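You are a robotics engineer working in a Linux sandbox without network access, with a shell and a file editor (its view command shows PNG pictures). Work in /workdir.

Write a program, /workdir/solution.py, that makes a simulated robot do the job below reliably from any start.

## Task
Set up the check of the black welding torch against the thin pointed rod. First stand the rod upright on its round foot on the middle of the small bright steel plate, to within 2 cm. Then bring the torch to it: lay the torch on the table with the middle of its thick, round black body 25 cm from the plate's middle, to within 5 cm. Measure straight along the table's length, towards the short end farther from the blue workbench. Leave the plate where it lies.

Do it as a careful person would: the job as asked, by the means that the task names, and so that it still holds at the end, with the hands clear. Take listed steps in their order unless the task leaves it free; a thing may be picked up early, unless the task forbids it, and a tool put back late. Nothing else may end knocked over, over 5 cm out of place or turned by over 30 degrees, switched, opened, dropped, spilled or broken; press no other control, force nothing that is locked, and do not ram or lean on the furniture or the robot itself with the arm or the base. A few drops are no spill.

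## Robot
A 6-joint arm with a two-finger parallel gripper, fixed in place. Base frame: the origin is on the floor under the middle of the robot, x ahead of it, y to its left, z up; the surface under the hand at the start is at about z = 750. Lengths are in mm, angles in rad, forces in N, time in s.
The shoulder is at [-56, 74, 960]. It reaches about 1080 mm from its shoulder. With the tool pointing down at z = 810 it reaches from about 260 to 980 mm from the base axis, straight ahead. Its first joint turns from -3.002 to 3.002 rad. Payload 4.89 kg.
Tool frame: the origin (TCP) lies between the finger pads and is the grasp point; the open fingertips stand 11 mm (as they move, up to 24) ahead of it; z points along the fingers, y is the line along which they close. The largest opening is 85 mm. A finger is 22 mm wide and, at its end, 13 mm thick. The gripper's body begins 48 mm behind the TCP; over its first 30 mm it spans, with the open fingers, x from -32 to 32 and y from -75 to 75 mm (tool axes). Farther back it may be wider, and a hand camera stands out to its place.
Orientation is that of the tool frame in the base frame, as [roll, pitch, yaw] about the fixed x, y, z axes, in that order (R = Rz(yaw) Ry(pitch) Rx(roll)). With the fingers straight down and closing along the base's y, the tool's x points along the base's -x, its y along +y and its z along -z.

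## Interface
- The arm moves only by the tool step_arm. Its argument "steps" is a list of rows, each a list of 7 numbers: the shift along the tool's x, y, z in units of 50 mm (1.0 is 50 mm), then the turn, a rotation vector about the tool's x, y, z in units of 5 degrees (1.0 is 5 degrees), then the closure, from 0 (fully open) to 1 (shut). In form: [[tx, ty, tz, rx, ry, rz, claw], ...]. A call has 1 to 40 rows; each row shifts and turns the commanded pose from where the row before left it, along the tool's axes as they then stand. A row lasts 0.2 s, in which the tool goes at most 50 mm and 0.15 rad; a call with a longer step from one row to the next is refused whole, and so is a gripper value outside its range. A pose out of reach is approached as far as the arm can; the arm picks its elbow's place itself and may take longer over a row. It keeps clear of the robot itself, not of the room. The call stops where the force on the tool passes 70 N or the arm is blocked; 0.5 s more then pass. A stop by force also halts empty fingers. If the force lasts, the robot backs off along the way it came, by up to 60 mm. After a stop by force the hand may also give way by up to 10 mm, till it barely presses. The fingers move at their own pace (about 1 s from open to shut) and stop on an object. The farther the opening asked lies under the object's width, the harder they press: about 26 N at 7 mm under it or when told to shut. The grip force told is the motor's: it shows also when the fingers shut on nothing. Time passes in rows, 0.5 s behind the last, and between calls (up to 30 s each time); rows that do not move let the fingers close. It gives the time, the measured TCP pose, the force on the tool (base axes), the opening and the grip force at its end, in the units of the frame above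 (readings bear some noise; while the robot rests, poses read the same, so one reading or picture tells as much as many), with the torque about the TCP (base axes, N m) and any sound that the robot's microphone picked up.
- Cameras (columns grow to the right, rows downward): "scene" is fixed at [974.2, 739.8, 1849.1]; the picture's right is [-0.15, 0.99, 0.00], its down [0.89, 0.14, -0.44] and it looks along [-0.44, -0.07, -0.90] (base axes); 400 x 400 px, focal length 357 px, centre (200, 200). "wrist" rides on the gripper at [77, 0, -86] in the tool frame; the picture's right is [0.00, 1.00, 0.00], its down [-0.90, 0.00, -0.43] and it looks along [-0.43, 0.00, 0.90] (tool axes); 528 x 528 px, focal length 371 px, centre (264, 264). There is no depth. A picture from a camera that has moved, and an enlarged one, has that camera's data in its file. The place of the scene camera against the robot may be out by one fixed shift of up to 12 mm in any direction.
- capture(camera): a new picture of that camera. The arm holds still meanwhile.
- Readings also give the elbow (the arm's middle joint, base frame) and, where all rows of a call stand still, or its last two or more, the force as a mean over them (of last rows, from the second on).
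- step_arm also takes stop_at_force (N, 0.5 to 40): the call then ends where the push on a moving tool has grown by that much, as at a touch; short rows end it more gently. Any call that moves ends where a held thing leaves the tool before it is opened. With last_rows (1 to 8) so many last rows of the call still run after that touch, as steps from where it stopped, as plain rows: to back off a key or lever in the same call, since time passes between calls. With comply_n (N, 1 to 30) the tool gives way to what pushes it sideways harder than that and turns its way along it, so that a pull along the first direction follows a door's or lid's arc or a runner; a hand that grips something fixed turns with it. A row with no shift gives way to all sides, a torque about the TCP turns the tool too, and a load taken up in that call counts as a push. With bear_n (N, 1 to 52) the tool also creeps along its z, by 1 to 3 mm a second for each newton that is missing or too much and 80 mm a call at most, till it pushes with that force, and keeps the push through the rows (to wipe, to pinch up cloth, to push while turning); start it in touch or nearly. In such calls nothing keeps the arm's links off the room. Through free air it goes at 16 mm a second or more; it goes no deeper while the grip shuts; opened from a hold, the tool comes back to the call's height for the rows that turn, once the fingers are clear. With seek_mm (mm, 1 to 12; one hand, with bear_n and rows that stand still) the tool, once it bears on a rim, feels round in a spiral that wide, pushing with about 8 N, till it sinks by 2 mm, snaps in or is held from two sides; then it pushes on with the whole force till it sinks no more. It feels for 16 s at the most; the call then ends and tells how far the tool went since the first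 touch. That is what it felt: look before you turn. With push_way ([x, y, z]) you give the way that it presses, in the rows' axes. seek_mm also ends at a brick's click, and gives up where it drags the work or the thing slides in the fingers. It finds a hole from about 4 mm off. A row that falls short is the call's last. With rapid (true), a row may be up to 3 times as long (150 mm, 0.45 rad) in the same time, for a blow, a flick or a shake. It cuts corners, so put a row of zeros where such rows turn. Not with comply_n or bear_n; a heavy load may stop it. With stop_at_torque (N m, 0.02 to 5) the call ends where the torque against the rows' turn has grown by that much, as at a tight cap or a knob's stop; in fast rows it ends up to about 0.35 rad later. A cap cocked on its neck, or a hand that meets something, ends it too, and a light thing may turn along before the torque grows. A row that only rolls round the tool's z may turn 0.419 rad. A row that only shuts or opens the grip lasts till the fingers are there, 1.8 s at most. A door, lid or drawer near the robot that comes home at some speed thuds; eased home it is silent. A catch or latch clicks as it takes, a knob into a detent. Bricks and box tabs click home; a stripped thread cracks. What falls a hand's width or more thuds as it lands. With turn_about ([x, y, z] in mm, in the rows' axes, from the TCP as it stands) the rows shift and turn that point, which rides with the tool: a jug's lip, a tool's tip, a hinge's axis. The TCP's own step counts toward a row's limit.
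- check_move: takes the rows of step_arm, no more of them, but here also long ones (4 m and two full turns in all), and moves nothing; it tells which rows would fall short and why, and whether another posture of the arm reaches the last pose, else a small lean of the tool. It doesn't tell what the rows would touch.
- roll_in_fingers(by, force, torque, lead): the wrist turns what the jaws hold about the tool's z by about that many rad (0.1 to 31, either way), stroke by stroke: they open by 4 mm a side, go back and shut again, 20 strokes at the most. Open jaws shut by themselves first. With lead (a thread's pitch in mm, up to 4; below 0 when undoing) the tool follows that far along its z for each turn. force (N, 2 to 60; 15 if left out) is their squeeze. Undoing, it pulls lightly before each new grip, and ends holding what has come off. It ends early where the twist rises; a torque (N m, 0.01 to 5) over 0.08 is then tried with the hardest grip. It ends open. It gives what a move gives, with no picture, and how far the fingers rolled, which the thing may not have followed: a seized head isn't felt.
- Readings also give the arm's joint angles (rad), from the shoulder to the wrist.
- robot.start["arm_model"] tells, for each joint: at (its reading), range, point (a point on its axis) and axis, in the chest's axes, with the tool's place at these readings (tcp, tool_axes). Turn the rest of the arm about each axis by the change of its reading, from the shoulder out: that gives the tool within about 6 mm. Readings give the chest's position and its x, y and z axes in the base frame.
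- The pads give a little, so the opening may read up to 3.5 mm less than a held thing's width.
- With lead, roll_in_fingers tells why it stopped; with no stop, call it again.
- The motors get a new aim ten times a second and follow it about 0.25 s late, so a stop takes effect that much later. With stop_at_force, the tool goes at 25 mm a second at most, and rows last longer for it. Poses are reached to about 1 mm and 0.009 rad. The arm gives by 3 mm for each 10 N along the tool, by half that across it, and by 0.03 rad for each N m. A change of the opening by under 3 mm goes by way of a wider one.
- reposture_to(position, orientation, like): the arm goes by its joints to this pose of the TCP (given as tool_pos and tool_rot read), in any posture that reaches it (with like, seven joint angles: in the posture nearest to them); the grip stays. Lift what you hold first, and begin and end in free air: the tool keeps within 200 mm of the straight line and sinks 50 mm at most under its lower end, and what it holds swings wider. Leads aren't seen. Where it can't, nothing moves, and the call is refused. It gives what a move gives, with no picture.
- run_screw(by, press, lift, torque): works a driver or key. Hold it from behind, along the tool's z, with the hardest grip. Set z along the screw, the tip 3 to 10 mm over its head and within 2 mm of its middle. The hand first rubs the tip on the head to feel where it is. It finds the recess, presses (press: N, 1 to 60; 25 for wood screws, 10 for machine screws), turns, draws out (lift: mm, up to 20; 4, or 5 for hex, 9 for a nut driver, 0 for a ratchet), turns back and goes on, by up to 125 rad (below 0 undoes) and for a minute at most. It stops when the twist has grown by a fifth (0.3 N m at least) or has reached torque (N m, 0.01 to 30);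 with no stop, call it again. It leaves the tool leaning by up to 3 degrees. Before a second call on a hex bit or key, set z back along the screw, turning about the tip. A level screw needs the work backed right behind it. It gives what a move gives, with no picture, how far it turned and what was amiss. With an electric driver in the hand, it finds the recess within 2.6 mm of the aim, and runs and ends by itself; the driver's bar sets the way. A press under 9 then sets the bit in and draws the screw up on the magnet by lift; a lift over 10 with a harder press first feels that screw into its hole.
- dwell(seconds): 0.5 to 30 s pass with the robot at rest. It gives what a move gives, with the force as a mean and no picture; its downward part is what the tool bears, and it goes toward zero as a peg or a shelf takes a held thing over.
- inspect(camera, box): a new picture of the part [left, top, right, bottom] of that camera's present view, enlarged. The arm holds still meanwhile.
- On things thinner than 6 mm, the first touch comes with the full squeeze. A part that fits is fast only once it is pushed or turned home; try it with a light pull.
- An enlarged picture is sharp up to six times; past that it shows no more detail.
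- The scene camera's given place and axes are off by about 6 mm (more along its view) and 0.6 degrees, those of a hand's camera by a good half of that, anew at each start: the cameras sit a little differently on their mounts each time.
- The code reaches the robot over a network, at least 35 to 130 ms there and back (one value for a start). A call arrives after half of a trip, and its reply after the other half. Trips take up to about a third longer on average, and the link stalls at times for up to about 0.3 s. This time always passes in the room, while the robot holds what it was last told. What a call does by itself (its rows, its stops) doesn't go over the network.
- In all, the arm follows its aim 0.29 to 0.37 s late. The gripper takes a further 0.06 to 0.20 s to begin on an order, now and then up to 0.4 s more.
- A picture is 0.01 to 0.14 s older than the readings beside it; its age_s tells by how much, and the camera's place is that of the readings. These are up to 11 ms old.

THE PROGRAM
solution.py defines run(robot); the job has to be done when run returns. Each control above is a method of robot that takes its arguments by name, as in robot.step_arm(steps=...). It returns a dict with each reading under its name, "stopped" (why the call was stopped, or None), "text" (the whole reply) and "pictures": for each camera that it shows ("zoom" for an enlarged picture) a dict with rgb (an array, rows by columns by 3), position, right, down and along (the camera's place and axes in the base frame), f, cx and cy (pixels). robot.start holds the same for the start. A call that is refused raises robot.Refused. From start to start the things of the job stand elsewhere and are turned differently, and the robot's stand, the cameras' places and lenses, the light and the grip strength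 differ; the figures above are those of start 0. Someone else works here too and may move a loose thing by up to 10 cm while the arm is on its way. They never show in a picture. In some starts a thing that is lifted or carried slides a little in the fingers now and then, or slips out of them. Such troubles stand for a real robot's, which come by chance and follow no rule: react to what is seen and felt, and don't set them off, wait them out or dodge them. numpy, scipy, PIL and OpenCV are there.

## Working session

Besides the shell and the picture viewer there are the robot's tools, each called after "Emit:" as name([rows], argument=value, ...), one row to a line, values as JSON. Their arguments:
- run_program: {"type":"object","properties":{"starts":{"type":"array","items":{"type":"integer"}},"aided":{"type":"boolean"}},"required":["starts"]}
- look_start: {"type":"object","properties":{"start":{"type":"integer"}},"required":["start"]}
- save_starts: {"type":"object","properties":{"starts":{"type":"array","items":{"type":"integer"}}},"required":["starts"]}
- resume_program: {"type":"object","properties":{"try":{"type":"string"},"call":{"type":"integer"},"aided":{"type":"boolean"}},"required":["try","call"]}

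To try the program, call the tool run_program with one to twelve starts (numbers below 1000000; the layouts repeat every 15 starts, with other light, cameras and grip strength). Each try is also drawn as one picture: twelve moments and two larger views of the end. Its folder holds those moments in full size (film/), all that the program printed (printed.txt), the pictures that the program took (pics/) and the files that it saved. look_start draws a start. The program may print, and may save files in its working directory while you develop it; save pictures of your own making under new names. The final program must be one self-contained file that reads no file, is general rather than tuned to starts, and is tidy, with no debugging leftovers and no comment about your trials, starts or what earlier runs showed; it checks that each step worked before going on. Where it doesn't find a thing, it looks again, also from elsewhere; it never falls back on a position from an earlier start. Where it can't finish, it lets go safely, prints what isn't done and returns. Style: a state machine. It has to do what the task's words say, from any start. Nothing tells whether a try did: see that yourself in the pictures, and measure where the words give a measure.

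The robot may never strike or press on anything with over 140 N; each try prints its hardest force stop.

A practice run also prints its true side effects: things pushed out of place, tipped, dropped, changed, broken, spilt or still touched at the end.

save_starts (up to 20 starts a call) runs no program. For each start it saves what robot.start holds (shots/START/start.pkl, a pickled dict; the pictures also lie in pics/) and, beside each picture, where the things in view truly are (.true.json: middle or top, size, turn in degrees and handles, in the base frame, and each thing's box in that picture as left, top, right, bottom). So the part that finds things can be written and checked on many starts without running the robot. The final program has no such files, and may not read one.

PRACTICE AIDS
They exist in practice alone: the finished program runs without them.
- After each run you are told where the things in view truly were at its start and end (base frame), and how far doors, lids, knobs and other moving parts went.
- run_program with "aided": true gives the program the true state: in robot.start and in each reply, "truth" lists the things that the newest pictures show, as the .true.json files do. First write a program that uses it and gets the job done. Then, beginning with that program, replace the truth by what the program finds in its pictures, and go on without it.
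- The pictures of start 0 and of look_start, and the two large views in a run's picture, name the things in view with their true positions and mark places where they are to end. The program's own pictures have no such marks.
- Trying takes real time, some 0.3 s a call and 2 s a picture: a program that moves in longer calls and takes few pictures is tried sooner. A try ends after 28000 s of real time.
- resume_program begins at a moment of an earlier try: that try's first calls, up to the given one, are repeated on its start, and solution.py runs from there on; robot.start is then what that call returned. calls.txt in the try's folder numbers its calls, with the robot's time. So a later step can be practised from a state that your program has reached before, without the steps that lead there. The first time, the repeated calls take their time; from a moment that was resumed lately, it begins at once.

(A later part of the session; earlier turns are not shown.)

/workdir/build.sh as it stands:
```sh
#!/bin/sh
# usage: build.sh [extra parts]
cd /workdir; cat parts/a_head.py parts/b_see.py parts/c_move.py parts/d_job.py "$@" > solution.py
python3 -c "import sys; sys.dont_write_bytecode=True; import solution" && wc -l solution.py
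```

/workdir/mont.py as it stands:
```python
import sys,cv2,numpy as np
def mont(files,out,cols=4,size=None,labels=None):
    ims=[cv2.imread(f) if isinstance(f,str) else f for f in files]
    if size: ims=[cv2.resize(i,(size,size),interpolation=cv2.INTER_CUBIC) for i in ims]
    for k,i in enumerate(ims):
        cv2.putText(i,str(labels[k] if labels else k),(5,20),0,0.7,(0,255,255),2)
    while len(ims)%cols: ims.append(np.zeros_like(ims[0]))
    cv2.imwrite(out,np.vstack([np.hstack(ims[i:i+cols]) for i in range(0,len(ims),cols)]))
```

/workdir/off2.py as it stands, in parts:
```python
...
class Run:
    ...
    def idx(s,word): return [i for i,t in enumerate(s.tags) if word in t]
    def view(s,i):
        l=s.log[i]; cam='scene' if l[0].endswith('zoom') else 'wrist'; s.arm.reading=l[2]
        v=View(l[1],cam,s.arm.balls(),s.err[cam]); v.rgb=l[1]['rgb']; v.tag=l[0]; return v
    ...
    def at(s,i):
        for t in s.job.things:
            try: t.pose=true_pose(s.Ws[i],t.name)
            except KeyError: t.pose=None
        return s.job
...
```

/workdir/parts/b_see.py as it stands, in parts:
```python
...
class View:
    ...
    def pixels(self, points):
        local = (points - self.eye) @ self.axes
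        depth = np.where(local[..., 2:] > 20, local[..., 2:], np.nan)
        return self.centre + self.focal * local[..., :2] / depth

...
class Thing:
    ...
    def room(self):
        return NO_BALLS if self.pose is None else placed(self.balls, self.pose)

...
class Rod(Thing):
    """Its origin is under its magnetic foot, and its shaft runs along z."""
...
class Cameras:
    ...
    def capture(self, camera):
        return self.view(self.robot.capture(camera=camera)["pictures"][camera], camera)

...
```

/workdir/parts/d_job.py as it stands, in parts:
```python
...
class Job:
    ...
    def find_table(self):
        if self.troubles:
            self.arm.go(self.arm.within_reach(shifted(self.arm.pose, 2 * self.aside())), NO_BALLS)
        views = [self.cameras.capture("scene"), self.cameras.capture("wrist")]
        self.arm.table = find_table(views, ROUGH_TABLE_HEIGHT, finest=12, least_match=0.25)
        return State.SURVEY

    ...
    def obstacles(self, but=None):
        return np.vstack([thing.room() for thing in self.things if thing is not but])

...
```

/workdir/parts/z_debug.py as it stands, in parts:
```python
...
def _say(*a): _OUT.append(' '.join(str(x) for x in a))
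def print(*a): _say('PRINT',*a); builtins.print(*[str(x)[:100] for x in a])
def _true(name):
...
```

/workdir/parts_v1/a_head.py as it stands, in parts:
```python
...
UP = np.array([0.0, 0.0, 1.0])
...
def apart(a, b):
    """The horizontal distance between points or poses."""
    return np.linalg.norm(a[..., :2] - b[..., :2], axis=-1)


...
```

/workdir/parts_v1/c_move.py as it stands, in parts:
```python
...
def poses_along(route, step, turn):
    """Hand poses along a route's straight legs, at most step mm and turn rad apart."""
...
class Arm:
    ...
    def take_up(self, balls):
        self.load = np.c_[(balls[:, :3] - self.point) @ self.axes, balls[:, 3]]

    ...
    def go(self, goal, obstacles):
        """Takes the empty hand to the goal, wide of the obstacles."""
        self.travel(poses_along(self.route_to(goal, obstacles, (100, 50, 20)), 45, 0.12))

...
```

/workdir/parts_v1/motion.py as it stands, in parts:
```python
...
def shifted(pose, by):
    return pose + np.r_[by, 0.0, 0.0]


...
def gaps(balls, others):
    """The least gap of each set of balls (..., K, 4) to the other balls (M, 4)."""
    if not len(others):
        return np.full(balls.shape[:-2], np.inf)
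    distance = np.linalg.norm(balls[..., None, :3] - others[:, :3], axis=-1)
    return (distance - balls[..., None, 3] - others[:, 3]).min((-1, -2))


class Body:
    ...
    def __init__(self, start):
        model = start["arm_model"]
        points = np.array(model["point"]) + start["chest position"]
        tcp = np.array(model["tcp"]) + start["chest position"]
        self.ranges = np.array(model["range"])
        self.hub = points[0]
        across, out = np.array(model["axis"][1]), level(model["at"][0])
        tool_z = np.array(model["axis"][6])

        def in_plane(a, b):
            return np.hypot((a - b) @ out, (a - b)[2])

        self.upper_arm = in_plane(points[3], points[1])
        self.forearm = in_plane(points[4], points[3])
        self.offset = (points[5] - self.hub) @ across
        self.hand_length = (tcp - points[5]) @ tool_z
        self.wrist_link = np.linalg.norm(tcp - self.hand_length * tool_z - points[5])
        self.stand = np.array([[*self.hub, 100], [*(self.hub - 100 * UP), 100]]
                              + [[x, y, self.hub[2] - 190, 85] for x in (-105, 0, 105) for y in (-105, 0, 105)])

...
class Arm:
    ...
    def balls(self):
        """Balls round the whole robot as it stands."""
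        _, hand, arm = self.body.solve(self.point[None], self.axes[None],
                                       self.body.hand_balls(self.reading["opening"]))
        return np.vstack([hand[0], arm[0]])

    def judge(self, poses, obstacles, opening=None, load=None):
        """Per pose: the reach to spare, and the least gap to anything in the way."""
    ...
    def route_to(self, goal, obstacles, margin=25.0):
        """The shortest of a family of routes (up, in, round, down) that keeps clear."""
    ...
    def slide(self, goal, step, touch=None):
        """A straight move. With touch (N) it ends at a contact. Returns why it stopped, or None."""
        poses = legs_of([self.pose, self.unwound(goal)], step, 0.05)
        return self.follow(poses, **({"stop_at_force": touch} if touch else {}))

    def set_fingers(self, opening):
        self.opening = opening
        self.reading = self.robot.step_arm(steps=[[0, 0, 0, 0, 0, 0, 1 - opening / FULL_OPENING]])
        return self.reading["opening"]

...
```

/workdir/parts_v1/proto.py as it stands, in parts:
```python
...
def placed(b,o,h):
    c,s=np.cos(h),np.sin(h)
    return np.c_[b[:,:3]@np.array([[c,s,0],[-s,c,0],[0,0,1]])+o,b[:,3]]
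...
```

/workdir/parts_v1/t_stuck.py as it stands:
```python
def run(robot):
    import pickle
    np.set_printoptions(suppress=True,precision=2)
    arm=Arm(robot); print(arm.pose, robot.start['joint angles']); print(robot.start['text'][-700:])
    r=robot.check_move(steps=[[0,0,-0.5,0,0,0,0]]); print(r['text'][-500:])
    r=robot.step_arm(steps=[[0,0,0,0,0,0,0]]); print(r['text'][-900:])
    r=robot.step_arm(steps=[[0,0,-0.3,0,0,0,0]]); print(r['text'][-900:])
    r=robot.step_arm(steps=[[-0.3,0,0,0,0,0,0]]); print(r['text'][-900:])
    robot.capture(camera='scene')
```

Emit:
run_program(starts=[46,47,49,39], aided=true)

```text
start 46: the program ran to its end; ended at 358 s after 182 calls; force stops 1, the hardest at 70 N; side effects: none; picture: runs/027_start46/film.png
truly, at the start (base frame, mm): thin pointed rod middle [667.0, 295.0, 819.0], turned -29.0 degrees; bright test plate middle [535.0, 610.0, 755.0], turned -90.0 degrees; welding torch middle [869.0, -114.0, 789.0], turned -19.0 degrees; welding table top top [650.0, 250.0, 750.0], turned -90.0 degrees; tube offcut middle [332.0, 100.0, 800.0], turned -90.0 degrees
truly, at the end (base frame, mm): thin pointed rod middle [537.0, 609.0, 829.0], turned 70.0 degrees; bright test plate middle [535.0, 610.0, 755.0], turned -90.0 degrees; welding torch middle [492.0, 441.0, 789.0], turned 11.0 degrees; welding table top top [650.0, 250.0, 750.0], turned -90.0 degrees; tube offcut middle [332.0, 100.0, 800.0], turned -90.0 degrees; gas nozzle middle [377.0, 554.0, 761.0], turned 11.0 degrees
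PLACE_ROD: the plate is not in sight
The rod stands on the middle of the plate, and the torch lies 25 cm from it.
19 states; 1 BAD; cpu 135

start 47: the program ran to its end; ended at 718 s after 314 calls; force stops 0; side effects: none; picture: runs/027_start47/film.png
truly, at the start (base frame, mm): thin pointed rod middle [259.0, 653.0, 819.0], turned 29.0 degrees; bright test plate middle [120.0, 773.0, 755.0], turned -45.0 degrees; welding torch middle [695.0, 534.0, 789.0], turned 26.0 degrees; welding table top top [283.0, 636.0, 750.0], turned -45.0 degrees; tube offcut middle [176.0, 361.0, 800.0], turned -45.0 degrees; gas nozzle middle [553.0, 612.0, 761.0], turned 26.0 degrees
truly, at the end (base frame, mm): thin pointed rod middle [120.0, 775.0, 829.0], turned 138.0 degrees; bright test plate middle [119.0, 773.0, 755.0], turned -45.0 degrees; welding torch middle [212.0, 633.0, 789.0], turned 46.0 degrees; welding table top top [283.0, 636.0, 750.0], turned -45.0 degrees; tube offcut middle [184.0, 402.0, 800.0], turned -43.0 degrees; gas nozzle middle [52.0, 657.0, 761.0], turned 46.0 degrees
SURVEY: the rod is not in sight
SURVEY: the rod is not in sight
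SURVEY: the rod is not in sight
SURVEY: the rod is not in sight
SURVEY: the rod is not in sight
SURVEY: the rod is not in sight
SURVEY: the rod is not in sight
SURVEY: the rod is not in sight
SURVEY: the rod is not in sight
The rod stands on the middle of the plate, and the torch lies 25 cm from it.
32 states; 11 BAD; cpu 569

start 49: the program ran to its end; ended at 258 s after 133 calls; force stops 0; side effects: none; picture: runs/027_start49/film.png
truly, at the start (base frame, mm): thin pointed rod middle [498.0, 136.0, 819.0], turned -131.0 degrees; bright test plate middle [746.0, 511.0, 755.0], turned -90.0 degrees; welding torch middle [819.0, -164.0, 789.0], turned -19.0 degrees; welding table top top [600.0, 200.0, 750.0], turned -90.0 degrees
truly, at the end (base frame, mm): thin pointed rod middle [746.0, 509.0, 829.0], turned -41.0 degrees; bright test plate middle [742.0, 509.0, 755.0], turned -90.0 degrees; welding torch middle [692.0, 328.0, 796.0], turned 4.0 degrees; welding table top top [600.0, 200.0, 750.0], turned -90.0 degrees; gas nozzle middle [589.0, 453.0, 767.0], turned 4.0 degrees
The rod stands on the middle of the plate, and the torch lies 25 cm from it.
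14 states; 3 BAD; cpu 100

start 39: the program ran to its end; ended at 448 s after 240 calls; force stops 0; side effects: none; picture: runs/027_start39/film.png
truly, at the start (base frame, mm): thin pointed rod middle [384.0, 759.0, 819.0], turned 77.0 degrees; bright test plate middle [248.0, 984.0, 755.0], turned -45.0 degrees; welding torch middle [660.0, 569.0, 789.0], turned 26.0 degrees; welding table top top [247.0, 672.0, 750.0], turned -45.0 degrees
truly, at the end (base frame, mm): thin pointed rod middle [247.0, 981.0, 829.0], turned 30.0 degrees; bright test plate middle [248.0, 983.0, 755.0], turned -45.0 degrees; welding torch middle [339.0, 830.0, 789.0], turned 56.0 degrees; welding table top top [247.0, 672.0, 750.0], turned -45.0 degrees; gas nozzle middle [178.0, 829.0, 761.0], turned 56.0 degrees
PLACE_ROD: a pose is out of reach
PICK_ROD: the fingers missed the rod
CHECK_ROD: the rod is not in sight
The rod stands on the middle of the plate, and the torch lies 25 cm from it.
26 states; 7 BAD; cpu 260
```

```bash
cd /workdir && f(){ sed -n '/STAGED/,$p' runs/$1/out.txt | grep -vE '  table|track t|find (plate|torch|tube)|open 8[45]|bench' | cut -c1-175; }; grep -n -B1 'passed its limit' runs/027_start46/out.txt | cut -c1-150; echo ==46; f 027_start46 | head -42; echo ==47; grep -n 'truth: off' -B6 runs/027_start47/out.txt | cut -c1-170; grep 'find rod' runs/027_start47/out.txt | cut -c1-60
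```

```text
64-    #77 weigh 1.1 z 834.2 open 6.1
65:    #78 t=155.9 rows 40 -> [612.2, 548.7, 801.3] open 6.1 F [0.0, 0.8, 2.7] stopped in row 26: the force on the tool passed its limit at 70 N (the
==46
STAGED
STATE find_table
STATE survey
  find rod False m=[0.23] [666. 294. 750.  90.   0.   0.] err [56. 78. 57.] tilt 0/98 BAD 6.5s
STATE check_rod
  track plate False m=[0.5 0.5] [535. 609. 760.  90.   0.   0.] err [ 0. -1. -0.] 0.1s
  track rod True m=[0.65 0.05] [648. 269. 767. 234.  96.   0.] err [-2. -2. -3.] tilt 96/98 0.2s
STATE pick_rod
  track rod True m=[ 0.58 -0.  ] [650. 272. 767.  55. -97.  -1.] err [-1.  1. -3.] tilt 96/98 0.2s
    #64 t=124.3 rows 4 -> [601.7, 206.4, 823.9] open 30.4 F [-0.1, -0.6, 0.1] 
  track rod True m=[0.48 0.1 ] [648. 272. 767.  55. -97.   0.] err [-1. -0. -3.] tilt 97/98 0.3s
    #67 t=127.8 rows 11 -> [621.9, 231.9, 780.8] open 30.4 F [0.0, -0.4, 1.1] 
    #68 t=129.2 rows 1 -> [622.0, 231.8, 780.7] open 6.1 F [-0.3, -0.5, 0.2] 
    #69 t=130.9 rows 5 -> [620.9, 231.2, 814.5] open 6.1 F [0.0, 1.0, 0.0] 
    #70 weigh 0.9 z 814.3 open 6.1
STATE place_rod
  track plate True m=[0.74 0.74] [534. 608. 760.  90.   0.   0.] err [-1. -2. -0.] 0.1s
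    #74 t=148.3 rows 39 -> [611.4, 549.0, 834.3] open 6.1 F [-1.4, 0.2, -0.6] 
  track plate False m=[0.5 0.5] [534. 608. 760.  90.   0.   0.] err [-1. -2. -0.] 0.1s
PRINT PLACE_ROD: the plate is not in sight
STATE recover
    #77 weigh 1.1 z 834.2 open 6.1
    #78 t=155.9 rows 40 -> [612.2, 548.7, 801.3] open 6.1 F [0.0, 0.8, 2.7] stopped in row 26: the force on the tool passed its limit at 70 N (the
    #79 weigh -6.6 z 800.7 open 6.1
    #80 t=158.9 rows 1 -> [611.4, 549.3, 800.7] open 29.9 F [-0.1, 0.1, 0.5] 
    #81 t=160.4 rows 4 -> [573.8, 579.5, 824.1] open 29.9 F [0.8, -0.9, -0.4] 
    #82 t=162.1 rows 5 -> [528.4, 615.1, 856.3] open 29.9 F [0.6, 0.1, 0.0] 
STATE survey
  find rod True m=[0.62] [622. 539. 750.  90.   0.   0.] err [-1. -1. -0.] tilt 0/0 7.2s
STATE check_rod
  track plate True m=[0.86 0.86] [535. 609. 760.  90.   0.   0.] err [ 0. -1. -0.] 0.1s
  track rod True m=[0.73 0.73] [622. 539. 750.  90.   0.   0.] err [-1. -1. -0.] tilt 0/0 0.3s
STATE pick_rod
  track rod True m=[0.6  0.61] [622. 540. 750.  44.   0.   0.] err [-1. -0. -0.] tilt 0/0 0.2s
    #112 t=221.3 rows 4 -> [597.1, 516.2, 890.4] open 44.9 F [0.2, -0.2, 0.1] 
  track rod True m=[0.66 0.66] [622. 540. 750.  44.   0.   0.] err [-1.  0. -0.] tilt 0/0 0.3s
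    #115 t=224.8 rows 11 -> [618.5, 537.4, 846.8] open 44.9 F [0.0, -0.9, -0.3] 
    #116 t=226.4 rows 1 -> [619.2, 536.4, 846.7] open 6.3 F [2.8, -2.0, 0.5] 
    #117 t=228.5 rows 7 -> [626.8, 545.5, 850.7] open 6.3 F [0.7, -0.1, -0.7] 
    #118 t=230.2 rows 5 -> [619.4, 537.5, 881.8] open 6.3 F [-0.4, 1.1, -1.0] 
    #119 weigh 0.9 z 881.8 open 6.3
STATE place_rod
==47
166-  track torch True m=[0.38 0.38] [760. 468. 797. 158.  12. -14.] err [ 2. -1. -0.] 1deg 1.9s
167-  track tube False m=[0.   0.13] [174. 362. 750.   0.   0.   0.] err [-2.  1. -0.] 0.0s
168-    #254 t=612.5 rows 40 -> [157.8, 629.6, 836.0] open 6.2 F [0.0, -0.5, -0.9] 
169-    #255 t=615.7 rows 12 -> [109.6, 642.5, 838.0] open 6.2 F [-0.3, 0.7, -1.9] 
170-  track plate True m=[0.82 0.82] [119. 772. 760. 135.   0.   0.] err [-1. -1. -0.] 0.1s
171-  track_in_hand rod True m=[0.68] [111. 661. 782.  86.  -3.   0.] err [-0. -2.  0.] tilt 3/2 0.2s
172:      truth: offcut [176. 361. 800.]->[184. 402. 800.] yaw -43.0 tilt 0
  find rod True m=[0.6] [258. 653. 750. 135.   0.   0.] err 
  find rod False m=[0.21] [258. 653. 750. 135.   0.   0.] er
  find rod False m=[0.15] [258. 653. 750. 135.   0.   0.] er
  find rod False m=[0.2] [258. 653. 750. 135.   0.   0.] err
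  find rod False m=[-0.01] [258. 653. 750. 135.   0.   0.] e
  find rod False m=[0.2] [258. 653. 750. 135.   0.   0.] err
  find rod False m=[-0.] [258. 653. 750. 135.   0.   0.] err
  find rod False m=[0.24] [258. 653. 750. 135.   0.   0.] er
  find rod False m=[0.21] [258. 653. 750. 135.   0.   0.] er
  find rod False m=[0.03] [258. 653. 750. 135.   0.   0.] er
  find rod False m=[0.18] [258. 653. 750. 135.   0.   0.] er
```

```bash
cd /workdir && f(){ sed -n '/STAGED/,$p' runs/$1/out.txt | grep -vE '  table|track t|find (plate|torch|tube)|open 8[45]|bench' | cut -c1-165; }; echo ==49; f 027_start49 | sed -n '6,36p'; echo ==39; f 027_start39 | sed -n '6,62p'
```

```text
==49
  track plate True m=[0.54 0.54] [744. 510. 760.  89.   0.   0.] err [-2. -1. -0.] 0.1s
  track rod True m=[0.58 0.08] [523. 105. 767. 306.  96.  -1.] err [-1.  2. -1.] tilt 96/99 0.2s
STATE pick_rod
  track rod True m=[0.58 0.  ] [523. 104. 767. 313.  97.   5.] err [ 0.  1. -1.] tilt 97/99 0.2s
    #64 t=126.8 rows 4 -> [582.2, 34.1, 816.0] open 29.5 F [0.7, -0.7, 0.7] 
  track rod True m=[0.43 0.11] [522. 104. 767. 313.  97.   4.] err [-1.  1. -1.] tilt 97/99 0.2s
    #67 t=130.4 rows 11 -> [558.0, 62.5, 776.1] open 29.5 F [0.5, 0.0, -1.0] 
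      truth: rod [565.  49. 760.]->[568.  52. 761.] yaw -139.0 tilt 98
    #68 t=131.9 rows 1 -> [558.1, 62.5, 776.3] open 5.8 F [0.4, 0.0, 0.0] 
    #69 t=133.9 rows 6 -> [555.8, 62.8, 812.1] open 5.8 F [-0.4, 0.1, -0.8] 
    #70 weigh 0.7 z 812.3 open 5.8
STATE place_rod
  track plate True m=[0.67 0.67] [746. 512. 760.  91.   0.   0.] err [-0.  1. -0.] 0.1s
    #74 t=154.2 rows 40 -> [642.6, 433.0, 835.7] open 5.8 F [0.1, -0.2, -0.6] 
  track plate True m=[0.79 0.83] [746. 510. 760.  90.   0.   0.] err [-0. -1. -0.] 0.2s
  track_in_hand rod True m=[0.6] [654. 442. 783.  37.   3.   0.] err [ 2.  2. -0.] tilt 3/2 0.2s
    #78 t=160.3 rows 6 -> [731.9, 501.7, 831.7] open 5.8 F [-0.6, 0.1, -1.5] 
  track plate True m=[0.76 0.76] [746. 511. 760.  90.   0.   0.] err [-0.  0. -0.] 0.2s
  track_in_hand rod True m=[0.61] [744. 511. 779.  36.   2.   0.] err [4. 4. 0.] tilt 2/1 0.3s
    #82 t=162.3 rows 1 -> [732.7, 500.1, 827.2] open 5.8 F [-0.3, -0.2, -0.7] 
    #83 weigh 1.2 z 827.1 open 5.8
      truth: plate [746. 511. 755.]->[742. 509. 755.] yaw -90.0 tilt 0
    #84 t=166.6 rows 40 -> [733.5, 499.5, 812.1] open 5.8 F [0.8, -0.2, 1.0] stopped in row 11: the force on the tool changed by as much as was ask
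    #85 weigh -0.1 z 812.1 open 5.8
    #86 t=169.3 rows 1 -> [733.5, 499.4, 812.1] open 29.9 F [0.5, -0.3, -0.7] 
    #87 t=170.9 rows 4 -> [697.1, 475.0, 843.8] open 29.9 F [-0.8, 0.6, 0.5] 
    #88 t=172.6 rows 5 -> [656.7, 439.3, 881.9] open 29.9 F [-0.7, 0.9, 0.2] 
STATE check_rod
  track plate True m=[0.85 0.84] [742. 509. 760.  90.   0.   0.] err [-0.  0. -0.] 0.2s
  track rod True m=[0.69 0.69] [746. 509. 760.  37.   0.   0.] err [ 0.  0. -0.] tilt 0/0 0.3s
STATE check_torch
==39
  track plate True m=[0.8 0.8] [249. 985. 759. 135.   0.   0.] err [ 1.  1. -1.] 0.1s
  track rod True m=[0.74 0.13] [375. 732. 766. 246.  96.  -4.] err [ 1.  0. -2.] tilt 96/98 0.2s
STATE pick_rod
  track rod True m=[ 0.57 -0.04] [374. 735. 766.  67. -96.   5.] err [ 1.  2. -2.] tilt 96/98 0.2s
    #64 t=123.8 rows 4 -> [343.4, 656.8, 821.4] open 30.2 F [0.4, 0.2, 0.7] 
  track rod True m=[0.71 0.23] [378. 738. 766.  67. -96.   4.] err [ 4.  6. -2.] tilt 96/98 0.2s
    #67 t=127.2 rows 11 -> [357.3, 687.6, 775.6] open 30.2 F [-0.7, 0.0, 0.1] 
    #68 t=128.8 rows 1 -> [357.3, 687.6, 775.8] open 6.0 F [0.1, 0.3, 0.6] 
    #69 t=130.7 rows 6 -> [355.8, 687.3, 813.2] open 6.0 F [0.4, 0.1, -1.1] 
    #70 weigh 1.1 z 813.2 open 6.0
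STATE place_rod
  track plate True m=[0.78 0.78] [250. 984. 759. 135.   0.   0.] err [ 2. -0. -1.] 0.1s
PRINT PLACE_ROD: a pose is out of reach
STATE recover
    #73 weigh 0.7 z 813.2 open 6.0
    #74 t=141.4 rows 37 -> [355.7, 684.8, 775.5] open 6.0 F [0.0, 0.6, 1.3] stopped in row 28: the force on the tool changed by as much as was ask
    #75 weigh -0.5 z 775.5 open 6.0
    #76 t=144.1 rows 1 -> [355.7, 684.8, 775.5] open 29.9 F [0.5, -0.3, 0.4] 
    #77 t=145.6 rows 4 -> [341.9, 651.0, 817.2] open 29.9 F [1.1, -0.3, 0.1] 
    #78 t=147.3 rows 5 -> [326.5, 613.5, 866.5] open 29.9 F [-1.3, 0.7, 0.5] 
STATE survey
  find rod False m=[0.2] [376. 732. 749.  67.   0.   0.] err [29. 66. 57.] tilt 0/98 BAD 6.0s
STATE check_rod
  track plate True m=[0.79 0.79] [248. 984. 760. 135.   0.   0.] err [0. 0. 0.] 0.2s
  track rod True m=[0.6  0.09] [373. 725. 767. 246.  96.  -2.] err [-0. -5. -2.] tilt 96/98 0.2s
STATE pick_rod
  track rod True m=[0.56 0.01] [373. 725. 767.  67. -96.   1.] err [-0. -5. -2.] tilt 96/98 0.2s
      truth: rod [347. 666. 761.]->[352. 785. 762.] yaw 165.0 tilt 98
    #107 t=201.1 rows 4 -> [340.0, 644.9, 819.2] open 30.2 F [0.0, -0.2, -0.6] 
  track rod False m=[-0.05  0.18] [373. 725. 767.  67. -96.   1.] err [  -5. -124.   -3.] tilt 96/98 BAD 0.3s
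    #110 t=204.5 rows 11 -> [353.9, 676.3, 779.5] open 30.2 F [-0.2, -0.2, -0.2] 
    #111 t=205.9 rows 1 -> [353.9, 676.4, 779.6] open 0.1 F [0.2, 0.3, -0.6] 
PRINT PICK_ROD: the fingers missed the rod
STATE recover
    #112 weigh 0.1 z 779.6 open 0.1
    #113 t=208.7 rows 1 -> [353.9, 676.4, 779.6] open 30.3 F [0.2, -0.6, 0.1] 
    #114 t=210.3 rows 4 -> [340.6, 643.7, 821.0] open 30.3 F [0.3, -0.3, -0.5] 
    #115 t=212.0 rows 5 -> [321.4, 604.0, 871.6] open 30.3 F [0.4, 0.1, -0.6] 
STATE survey
  find rod False m=[0.21] [374. 724. 750.  67.   0.   0.] err [ 22. -61.  57.] tilt 0/98 BAD 8.4s
STATE check_rod
  track plate True m=[0.86 0.86] [250. 984. 760. 135.   0.   0.] err [ 2.  0. -0.] 0.2s
  track rod False m=[0.25 0.09] [362. 827. 767. 258.  96.  -1.] err [ -3. -25.  -3.] tilt 96/98 BAD 0.3s
PRINT CHECK_ROD: the rod is not in sight
STATE recover
STATE survey
  find rod False m=[0.01] [362. 827. 767. 258.  96.  -1.] err [ -3. -25.  -3.] tilt 96/98 BAD 8.2s
STATE check_rod
  track plate True m=[0.86 0.86] [249. 984. 760. 135.   0.   0.] err [ 1. -0.  0.] 0.1s
  track rod True m=[0.72 0.27] [365. 853. 767. 258.  96.  -3.] err [ 3. -0. -2.] tilt 96/98 0.2s
STATE pick_rod
  track rod True m=[ 0.59 -0.01] [364. 848. 767. 265.  97.   4.] err [ 2. -5. -2.] tilt 96/98 0.3s
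    #168 t=321.2 rows 4 -> [353.2, 755.8, 816.7] open 29.9 F [-0.4, -0.1, -0.8] 
  track rod True m=[0.63 0.16] [364. 851. 767. 265.  97.   5.] err [ 1. -2. -2.] tilt 96/98 0.4s
    #171 t=325.0 rows 12 -> [356.0, 795.5, 777.6] open 29.9 F [-0.2, -0.1, 0.1] 
    #172 t=326.5 rows 1 -> [356.1, 795.4, 777.5] open 5.9 F [-0.9, -0.6, 0.2] 
    #173 t=328.3 rows 5 -> [356.5, 796.3, 811.9] open 5.9 F [0.2, -0.2, -1.3] 
```

```bash
cd /workdir && sed -n '150,172p' runs/027_start47/out.txt | cut -c1-150; ls runs/027_start47/film; python3 - <<'E'
from off2 import *
R=Run('runs/027_start47')
prev=None
for i,l in enumerate(R.log):
    t={x['name'].split()[-1]:x for x in l[3]}
    if 'offcut' in t and (t['offcut']['centre']!=prev or i>len(R.log)-40): print(l[0],t['offcut']['centre'],end='; '); prev=t['offcut']['centre']
i=R.idx('place_rod')[0]; j=R.at(i); R.view(i); a=j.arm; start=a.pose; 
R.view(R.idx('place_rod')[2]); goal=a.pose; R.view(i); a.opening=0; a.permits=lambda r:True; a.take_up(placed(Rod.balls,np.r_[331+0,590,785,0,0,0])[:0])
print('\n',start,goal)
j.tube.pose=np.r_[174,362,750,0,0,0]
route=a.route_to(goal,j.obstacles(j.rod),(30,15)); print(np.array(route)); P=poses_along(route,20,0.06)
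print(len(P),a.judge(P,j.tube.room(),6)[1].round())
E
```

```text
  find tube True m=[0.85] [174. 362. 750.   0.   0.   0.] err [-2.  1. -0.] 1.0s
STATE check_rod
    #237 t=582.1 rows 10 -> [255.7, 536.9, 1065.2] open 85.0 F [-0.5, -0.3, -0.7] 
  track plate True m=[0.86 0.86] [120. 773. 760. 135.   0.   0.] err [-0. -0. -0.] 0.2s
  track rod True m=[0.48 0.01] [278. 643. 767. 306.  96.  -2.] err [-4.  4. -0.] tilt 96/95 0.3s
STATE pick_rod
    #241 t=589.6 rows 21 -> [366.4, 534.9, 858.6] open 85.0 F [-0.4, 0.2, -0.1] 
  track rod True m=[0.61 0.  ] [284. 635. 767. 311.  97.   4.] err [ 2. -4. -0.] tilt 96/95 0.3s
    #244 t=591.8 rows 3 -> [343.5, 564.5, 814.0] open 30.4 F [-0.4, 0.3, 0.4] 
  track rod True m=[ 0.47 -0.02] [287. 637. 767. 311.  97.   5.] err [ 3. -4. -0.] tilt 96/95 0.3s
    #247 t=595.5 rows 11 -> [315.3, 592.9, 776.6] open 30.4 F [-0.3, 1.1, -0.4] 
    #248 t=597.0 rows 1 -> [317.4, 593.9, 777.5] open 6.2 F [2.1, 2.8, 0.2] 
    #249 t=598.8 rows 5 -> [316.0, 594.3, 810.4] open 6.2 F [0.2, 0.0, -1.0] 
    #250 weigh 0.7 z 810.3 open 6.2
STATE place_rod
  track plate True m=[0.78 0.78] [119. 773. 760. 135.   0.   0.] err [-1. -0. -0.] 0.2s
  track torch True m=[0.38 0.38] [760. 468. 797. 158.  12. -14.] err [ 2. -1. -0.] 1deg 1.9s
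  track tube False m=[0.   0.13] [174. 362. 750.   0.   0.   0.] err [-2.  1. -0.] 0.0s
    #254 t=612.5 rows 40 -> [157.8, 629.6, 836.0] open 6.2 F [0.0, -0.5, -0.9] 
    #255 t=615.7 rows 12 -> [109.6, 642.5, 838.0] open 6.2 F [-0.3, 0.7, -1.9] 
  track plate True m=[0.82 0.82] [119. 772. 760. 135.   0.   0.] err [-1. -1. -0.] 0.1s
  track_in_hand rod True m=[0.68] [111. 661. 782.  86.  -3.   0.] err [-0. -2.  0.] tilt 3/2 0.2s
      truth: offcut [176. 361. 800.]->[184. 402. 800.] yaw -43.0 tilt 0
00_0s.png
01_12s.png
02_53s.png
03_74s.png
04_120s.png
05_140s.png
06_192s.png
07_274s.png
08_344s.png
09_477s.png
10_613s.png
11_718s.png
1_find_table_zoom [176.0, 361.0, 800.0]; 222_survey [176.0, 361.0, 800.0]; 223_survey_zoom [176.0, 361.0, 800.0]; 226_survey [176.0, 361.0, 800.0]; 227_survey_zoom [176.0, 361.0, 800.0]; 238_check_rod [176.0, 361.0, 800.0]; 239_check_rod_zoom [176.0, 361.0, 800.0]; 242_pick_rod [176.0, 361.0, 800.0]; 243_pick_rod_zoom [176.0, 361.0, 800.0]; 245_pick_rod [176.0, 361.0, 800.0]; 246_pick_rod_zoom [176.0, 361.0, 800.0]; 251_place_rod [176.0, 361.0, 800.0]; 252_place_rod_zoom [176.0, 361.0, 800.0]; 256_place_rod [177.0, 361.0, 800.0]; 257_place_rod_zoom [177.0, 361.0, 800.0]; 260_place_rod [184.0, 402.0, 800.0]; 261_place_rod_zoom [184.0, 402.0, 800.0]; 272_check_rod [184.0, 402.0, 800.0]; 273_check_rod_zoom [184.0, 402.0, 800.0]; 293_place_torch [184.0, 402.0, 800.0]; 294_place_torch_zoom [184.0, 402.0, 800.0]; 307_check_rod [184.0, 402.0, 800.0]; 308_check_rod_zoom [184.0, 402.0, 800.0]; 311_check_torch [184.0, 402.0, 800.0]; 312_check_torch_zoom [184.0, 402.0, 800.0]; 313_check_torch [184.0, 402.0, 800.0]; 314_check_torch_zoom [184.0, 402.0, 800.0]; 
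 [316.   594.3  810.3   -0.84  -0.81] [109.6  642.5  838.     1.5    0.88]
[[316.   594.3  810.3   -0.84  -0.81]
 [109.6  642.5  838.     1.5    0.88]]
49 [149. 155. 156. 156. 157. 158. 158. 159. 160. 160. 161. 161. 162. 161. 159. 157. 154. 152. 150. 148. 146. 144. 142. 140. 138. 136. 134. 132. 131. 129. 128. 126. 125. 124. 116. 108.  99.  90.  82.
  73.  65.  57.  49.  41.  34.  27.  21.  15.  10.]
```

```bash
cd /workdir && python3 - <<'E'
from off2 import *
R=Run('runs/027_start47'); ims=[]
for tag in ('257_place_rod_zoom','261_place_rod_zoom'):
    i=R.tags.index(tag); j=R.at(i); v=R.view(i); B=j.arm.balls(); room=j.tube.room()
    g=np.array([gaps(b[None],room) for b in B]); o=np.argsort(g)[:4]; print(tag,j.arm.pose,j.tube.pose,[(int(k),B[k].round().tolist(),g[k].round()) for k in o],R.log[i][2]['elbow'],R.log[i][2]['joint angles'])
    im=np.ascontiguousarray(v.rgb[:,:,::-1]).copy(); k=900/im.shape[0]; im=cv2.resize(im,None,fx=k,fy=k)
    for b in B[13:]:
        u=v.pixels(b[:3])*k
        if np.isfinite(u).all(): cv2.circle(im,tuple(u.astype(int)),int(k*v.focal*b[3]/np.linalg.norm(b[:3]-v.eye)),(0,255,0),1)
    ims.append(im)
ims.append(cv2.imread('runs/027_start47/film/10_613s.png'))
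mont(ims,'v/a.png',cols=3,size=660)
E
```

```text
257_place_rod_zoom [109.6  642.5  838.     1.5    0.88] [177.   361.   750.    -0.79   0.     0.  ] [(19, [210.0, 341.0, 917.0, 55.0], np.float64(9.0)), (18, [137.0, 370.0, 917.0, 50.0], np.float64(15.0)), (17, [64.0, 377.0, 894.0, 50.0], np.float64(49.0)), (16, [72.0, 396.0, 917.0, 52.0], np.float64(58.0))] [149.0, 248.2, 1294.0] [1.196, 0.67, 0.0, 2.19, 3.718, 1.342, -0.195]
261_place_rod_zoom [117.2  755.6  834.5    1.49   0.83] [184.   402.   750.    -0.75   0.     0.  ] [(19, [225.0, 467.0, 925.0, 55.0], np.float64(36.0)), (18, [150.0, 491.0, 925.0, 50.0], np.float64(53.0)), (26, [202.0, 443.0, 976.0, 47.0], np.float64(75.0)), (17, [77.0, 493.0, 903.0, 50.0], np.float64(77.0))] [144.4, 284.3, 1262.4] [1.26, 0.777, 0.0, 1.838, 3.431, 1.395, -0.155]
```

View /workdir/v/a.png

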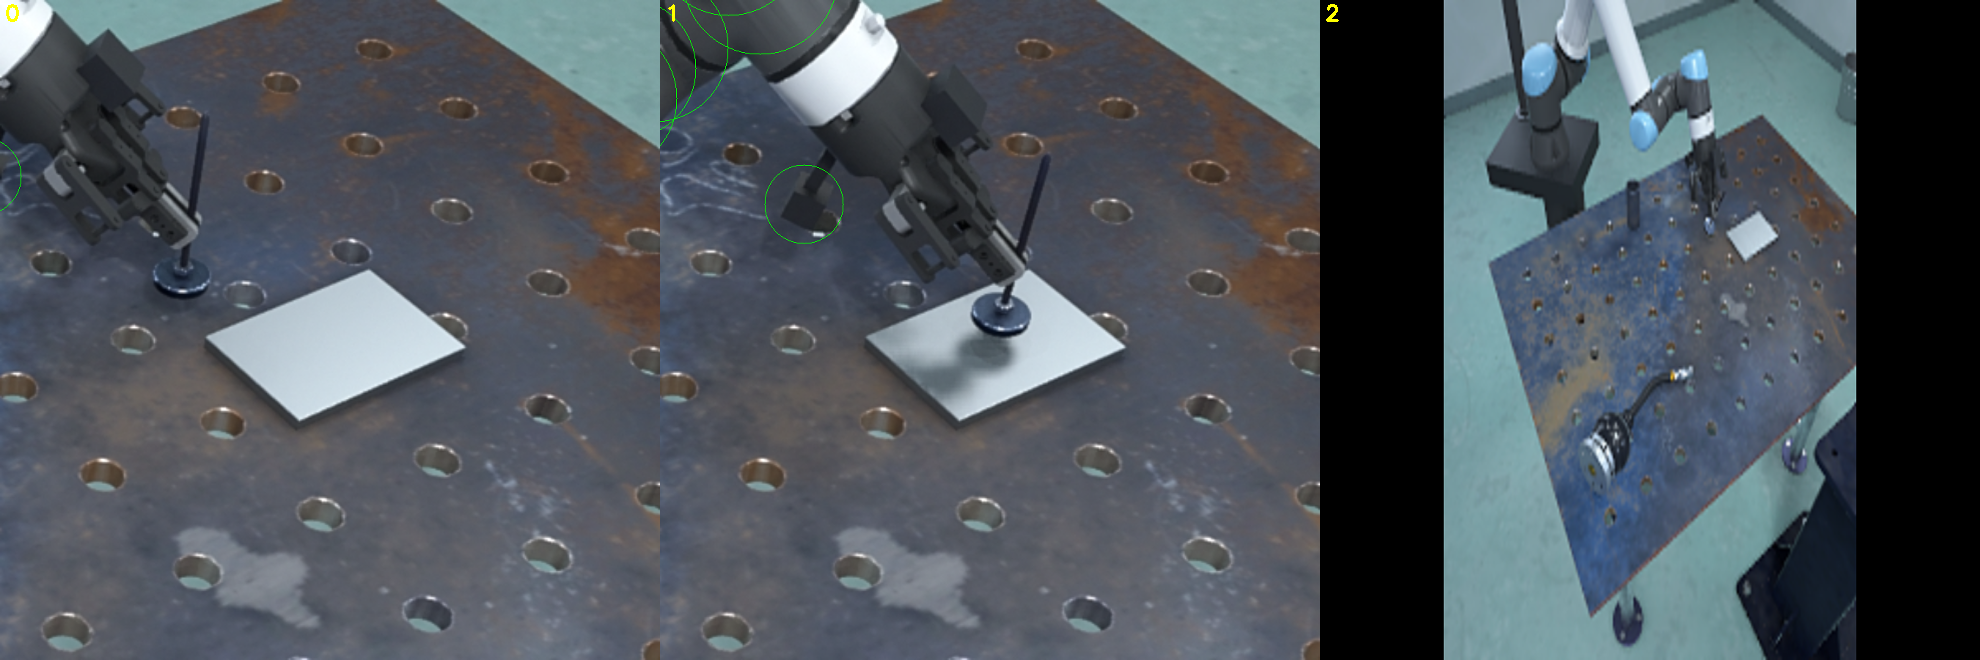

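```bash
cd /workdir && cat > parts/t_sweep.py <<'E'
def _test(job):
    arm=job.arm; job.find_table(); job.cameras.capture('scene')
    job.tube.pose=np.r_[_true('tube')[:3],0,0,0]
    a=np.array([109.6,642.5,838,1.5,0.88]); b=np.array([117.2,755.6,834.5,1.49,0.83])
    arm.set_fingers(0); arm.go(shifted(b,150*UP),job.tube.room())
    for dz in (20,10,0,-8,-16,-24):
        for p in (b,a,b):
            q=shifted(p,dz*UP); arm.slide(q,10); job.cameras.capture('scene')
        _say('dz',dz,'gap',arm.judge(poses_along([shifted(a,dz*UP),shifted(b,dz*UP)],10,1),job.tube.room(),0)[1].min().round(1),_W['offcut'])
        if apart(_true('tube'),job.tube.pose)>3: break
E
./build.sh parts/z_debug.py parts/t_sweep.py
```

```text
1250 solution.py
```

Emit:
run_program(starts=[47], aided=true)

```text
start 47: the program ran to its end; ended at 35 s after 24 calls; force stops 0; side effects: none; picture: runs/028_start47/film.png
truly, at the start (base frame, mm): thin pointed rod middle [259.0, 653.0, 819.0], turned 29.0 degrees; bright test plate middle [120.0, 773.0, 755.0], turned -45.0 degrees; welding torch middle [695.0, 534.0, 789.0], turned 26.0 degrees; welding table top top [283.0, 636.0, 750.0], turned -45.0 degrees; tube offcut middle [176.0, 361.0, 800.0], turned -45.0 degrees; gas nozzle middle [553.0, 612.0, 761.0], turned 26.0 degrees
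truly, at the end (base frame, mm): thin pointed rod middle [259.0, 653.0, 819.0], turned 29.0 degrees; bright test plate middle [120.0, 773.0, 755.0], turned -45.0 degrees; welding torch middle [695.0, 534.0, 789.0], turned 26.0 degrees; welding table top top [283.0, 636.0, 750.0], turned -45.0 degrees; tube offcut middle [171.0, 333.0, 800.0], turned -51.0 degrees
1 states; 0 BAD; cpu 4
```

```bash
cd /workdir && grep -E 'dz|truth' runs/028_start47/out.txt | cut -c1-150
```

```text
dz 20 gap 27.7 (array([176., 361., 800.]), np.float64(-0.7853981633974483), 0)
dz 10 gap 18.3 (array([176., 361., 800.]), np.float64(-0.7853981633974483), 0)
      truth: offcut [176. 361. 800.]->[171. 333. 800.] yaw -52.0 tilt 0
dz 0 gap 9.0 (array([171., 333., 800.]), np.float64(-0.8901179185171081), 0)
```

```bash
cd /workdir && python3 - <<'E'
from off2 import *
R=Run('runs/028_start47'); print(R.tags); ims=[]
print({k:np.round(v,1).tolist() for k,v in R.start['arm_model'].items() if k in('point','tcp')}); b=R.arm.body; print(b.upper_arm,b.forearm,b.offset,b.hand_length,b.wrist_link)
for i in (-5,-2):
    i=len(R.tags)+i; j=R.at(i); v=R.view(i); B=j.arm.balls(); c=v.pixels(B[19,:3]); k=6
    im=np.ascontiguousarray(v.rgb[:,:,::-1]).copy(); im=cv2.warpAffine(im,np.array([[k,0,450-k*(c[0]-.5)],[0,k,450-k*(c[1]-.5)]]),(900,900),flags=cv2.INTER_CUBIC)
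    for n,b in enumerate(np.vstack([B,j.tube.room()])):
        u=(v.pixels(b[:3])-c)*k+450
        if n>=8: cv2.circle(im,tuple(u.astype(int)),int(k*v.focal*b[3]/np.linalg.norm(b[:3]-v.eye)),(0,255,0),1); cv2.putText(im,str(n),tuple(u.astype(int)),0,.5,(0,0,255),1)
    ims.append(im)
mont(ims,'v/a.png',cols=2,size=900)
E
```

```text
['1_find_table_zoom', '2_find_table', '3_find_table_zoom', '8_find_table_zoom', '10_find_table_zoom', '12_find_table_zoom', '14_find_table_zoom', '16_find_table_zoom', '18_find_table_zoom', '20_find_table_zoom', '22_find_table_zoom', '24_find_table_zoom']
{'point': [[60.0, 0.0, 0.0], [-1.0, 123.8, 0.0], [-1.0, 123.8, 0.0], [95.9, 25.5, 422.8], [435.7, 192.8, 321.6], [379.6, 306.7, 321.6], [469.3, 350.9, 221.6]], 'tcp': [469.3, 350.9, 79.5]}
425.03407585094436 392.03924487644804 133.97324999999998 242.10441999999992 99.98795128718808
```

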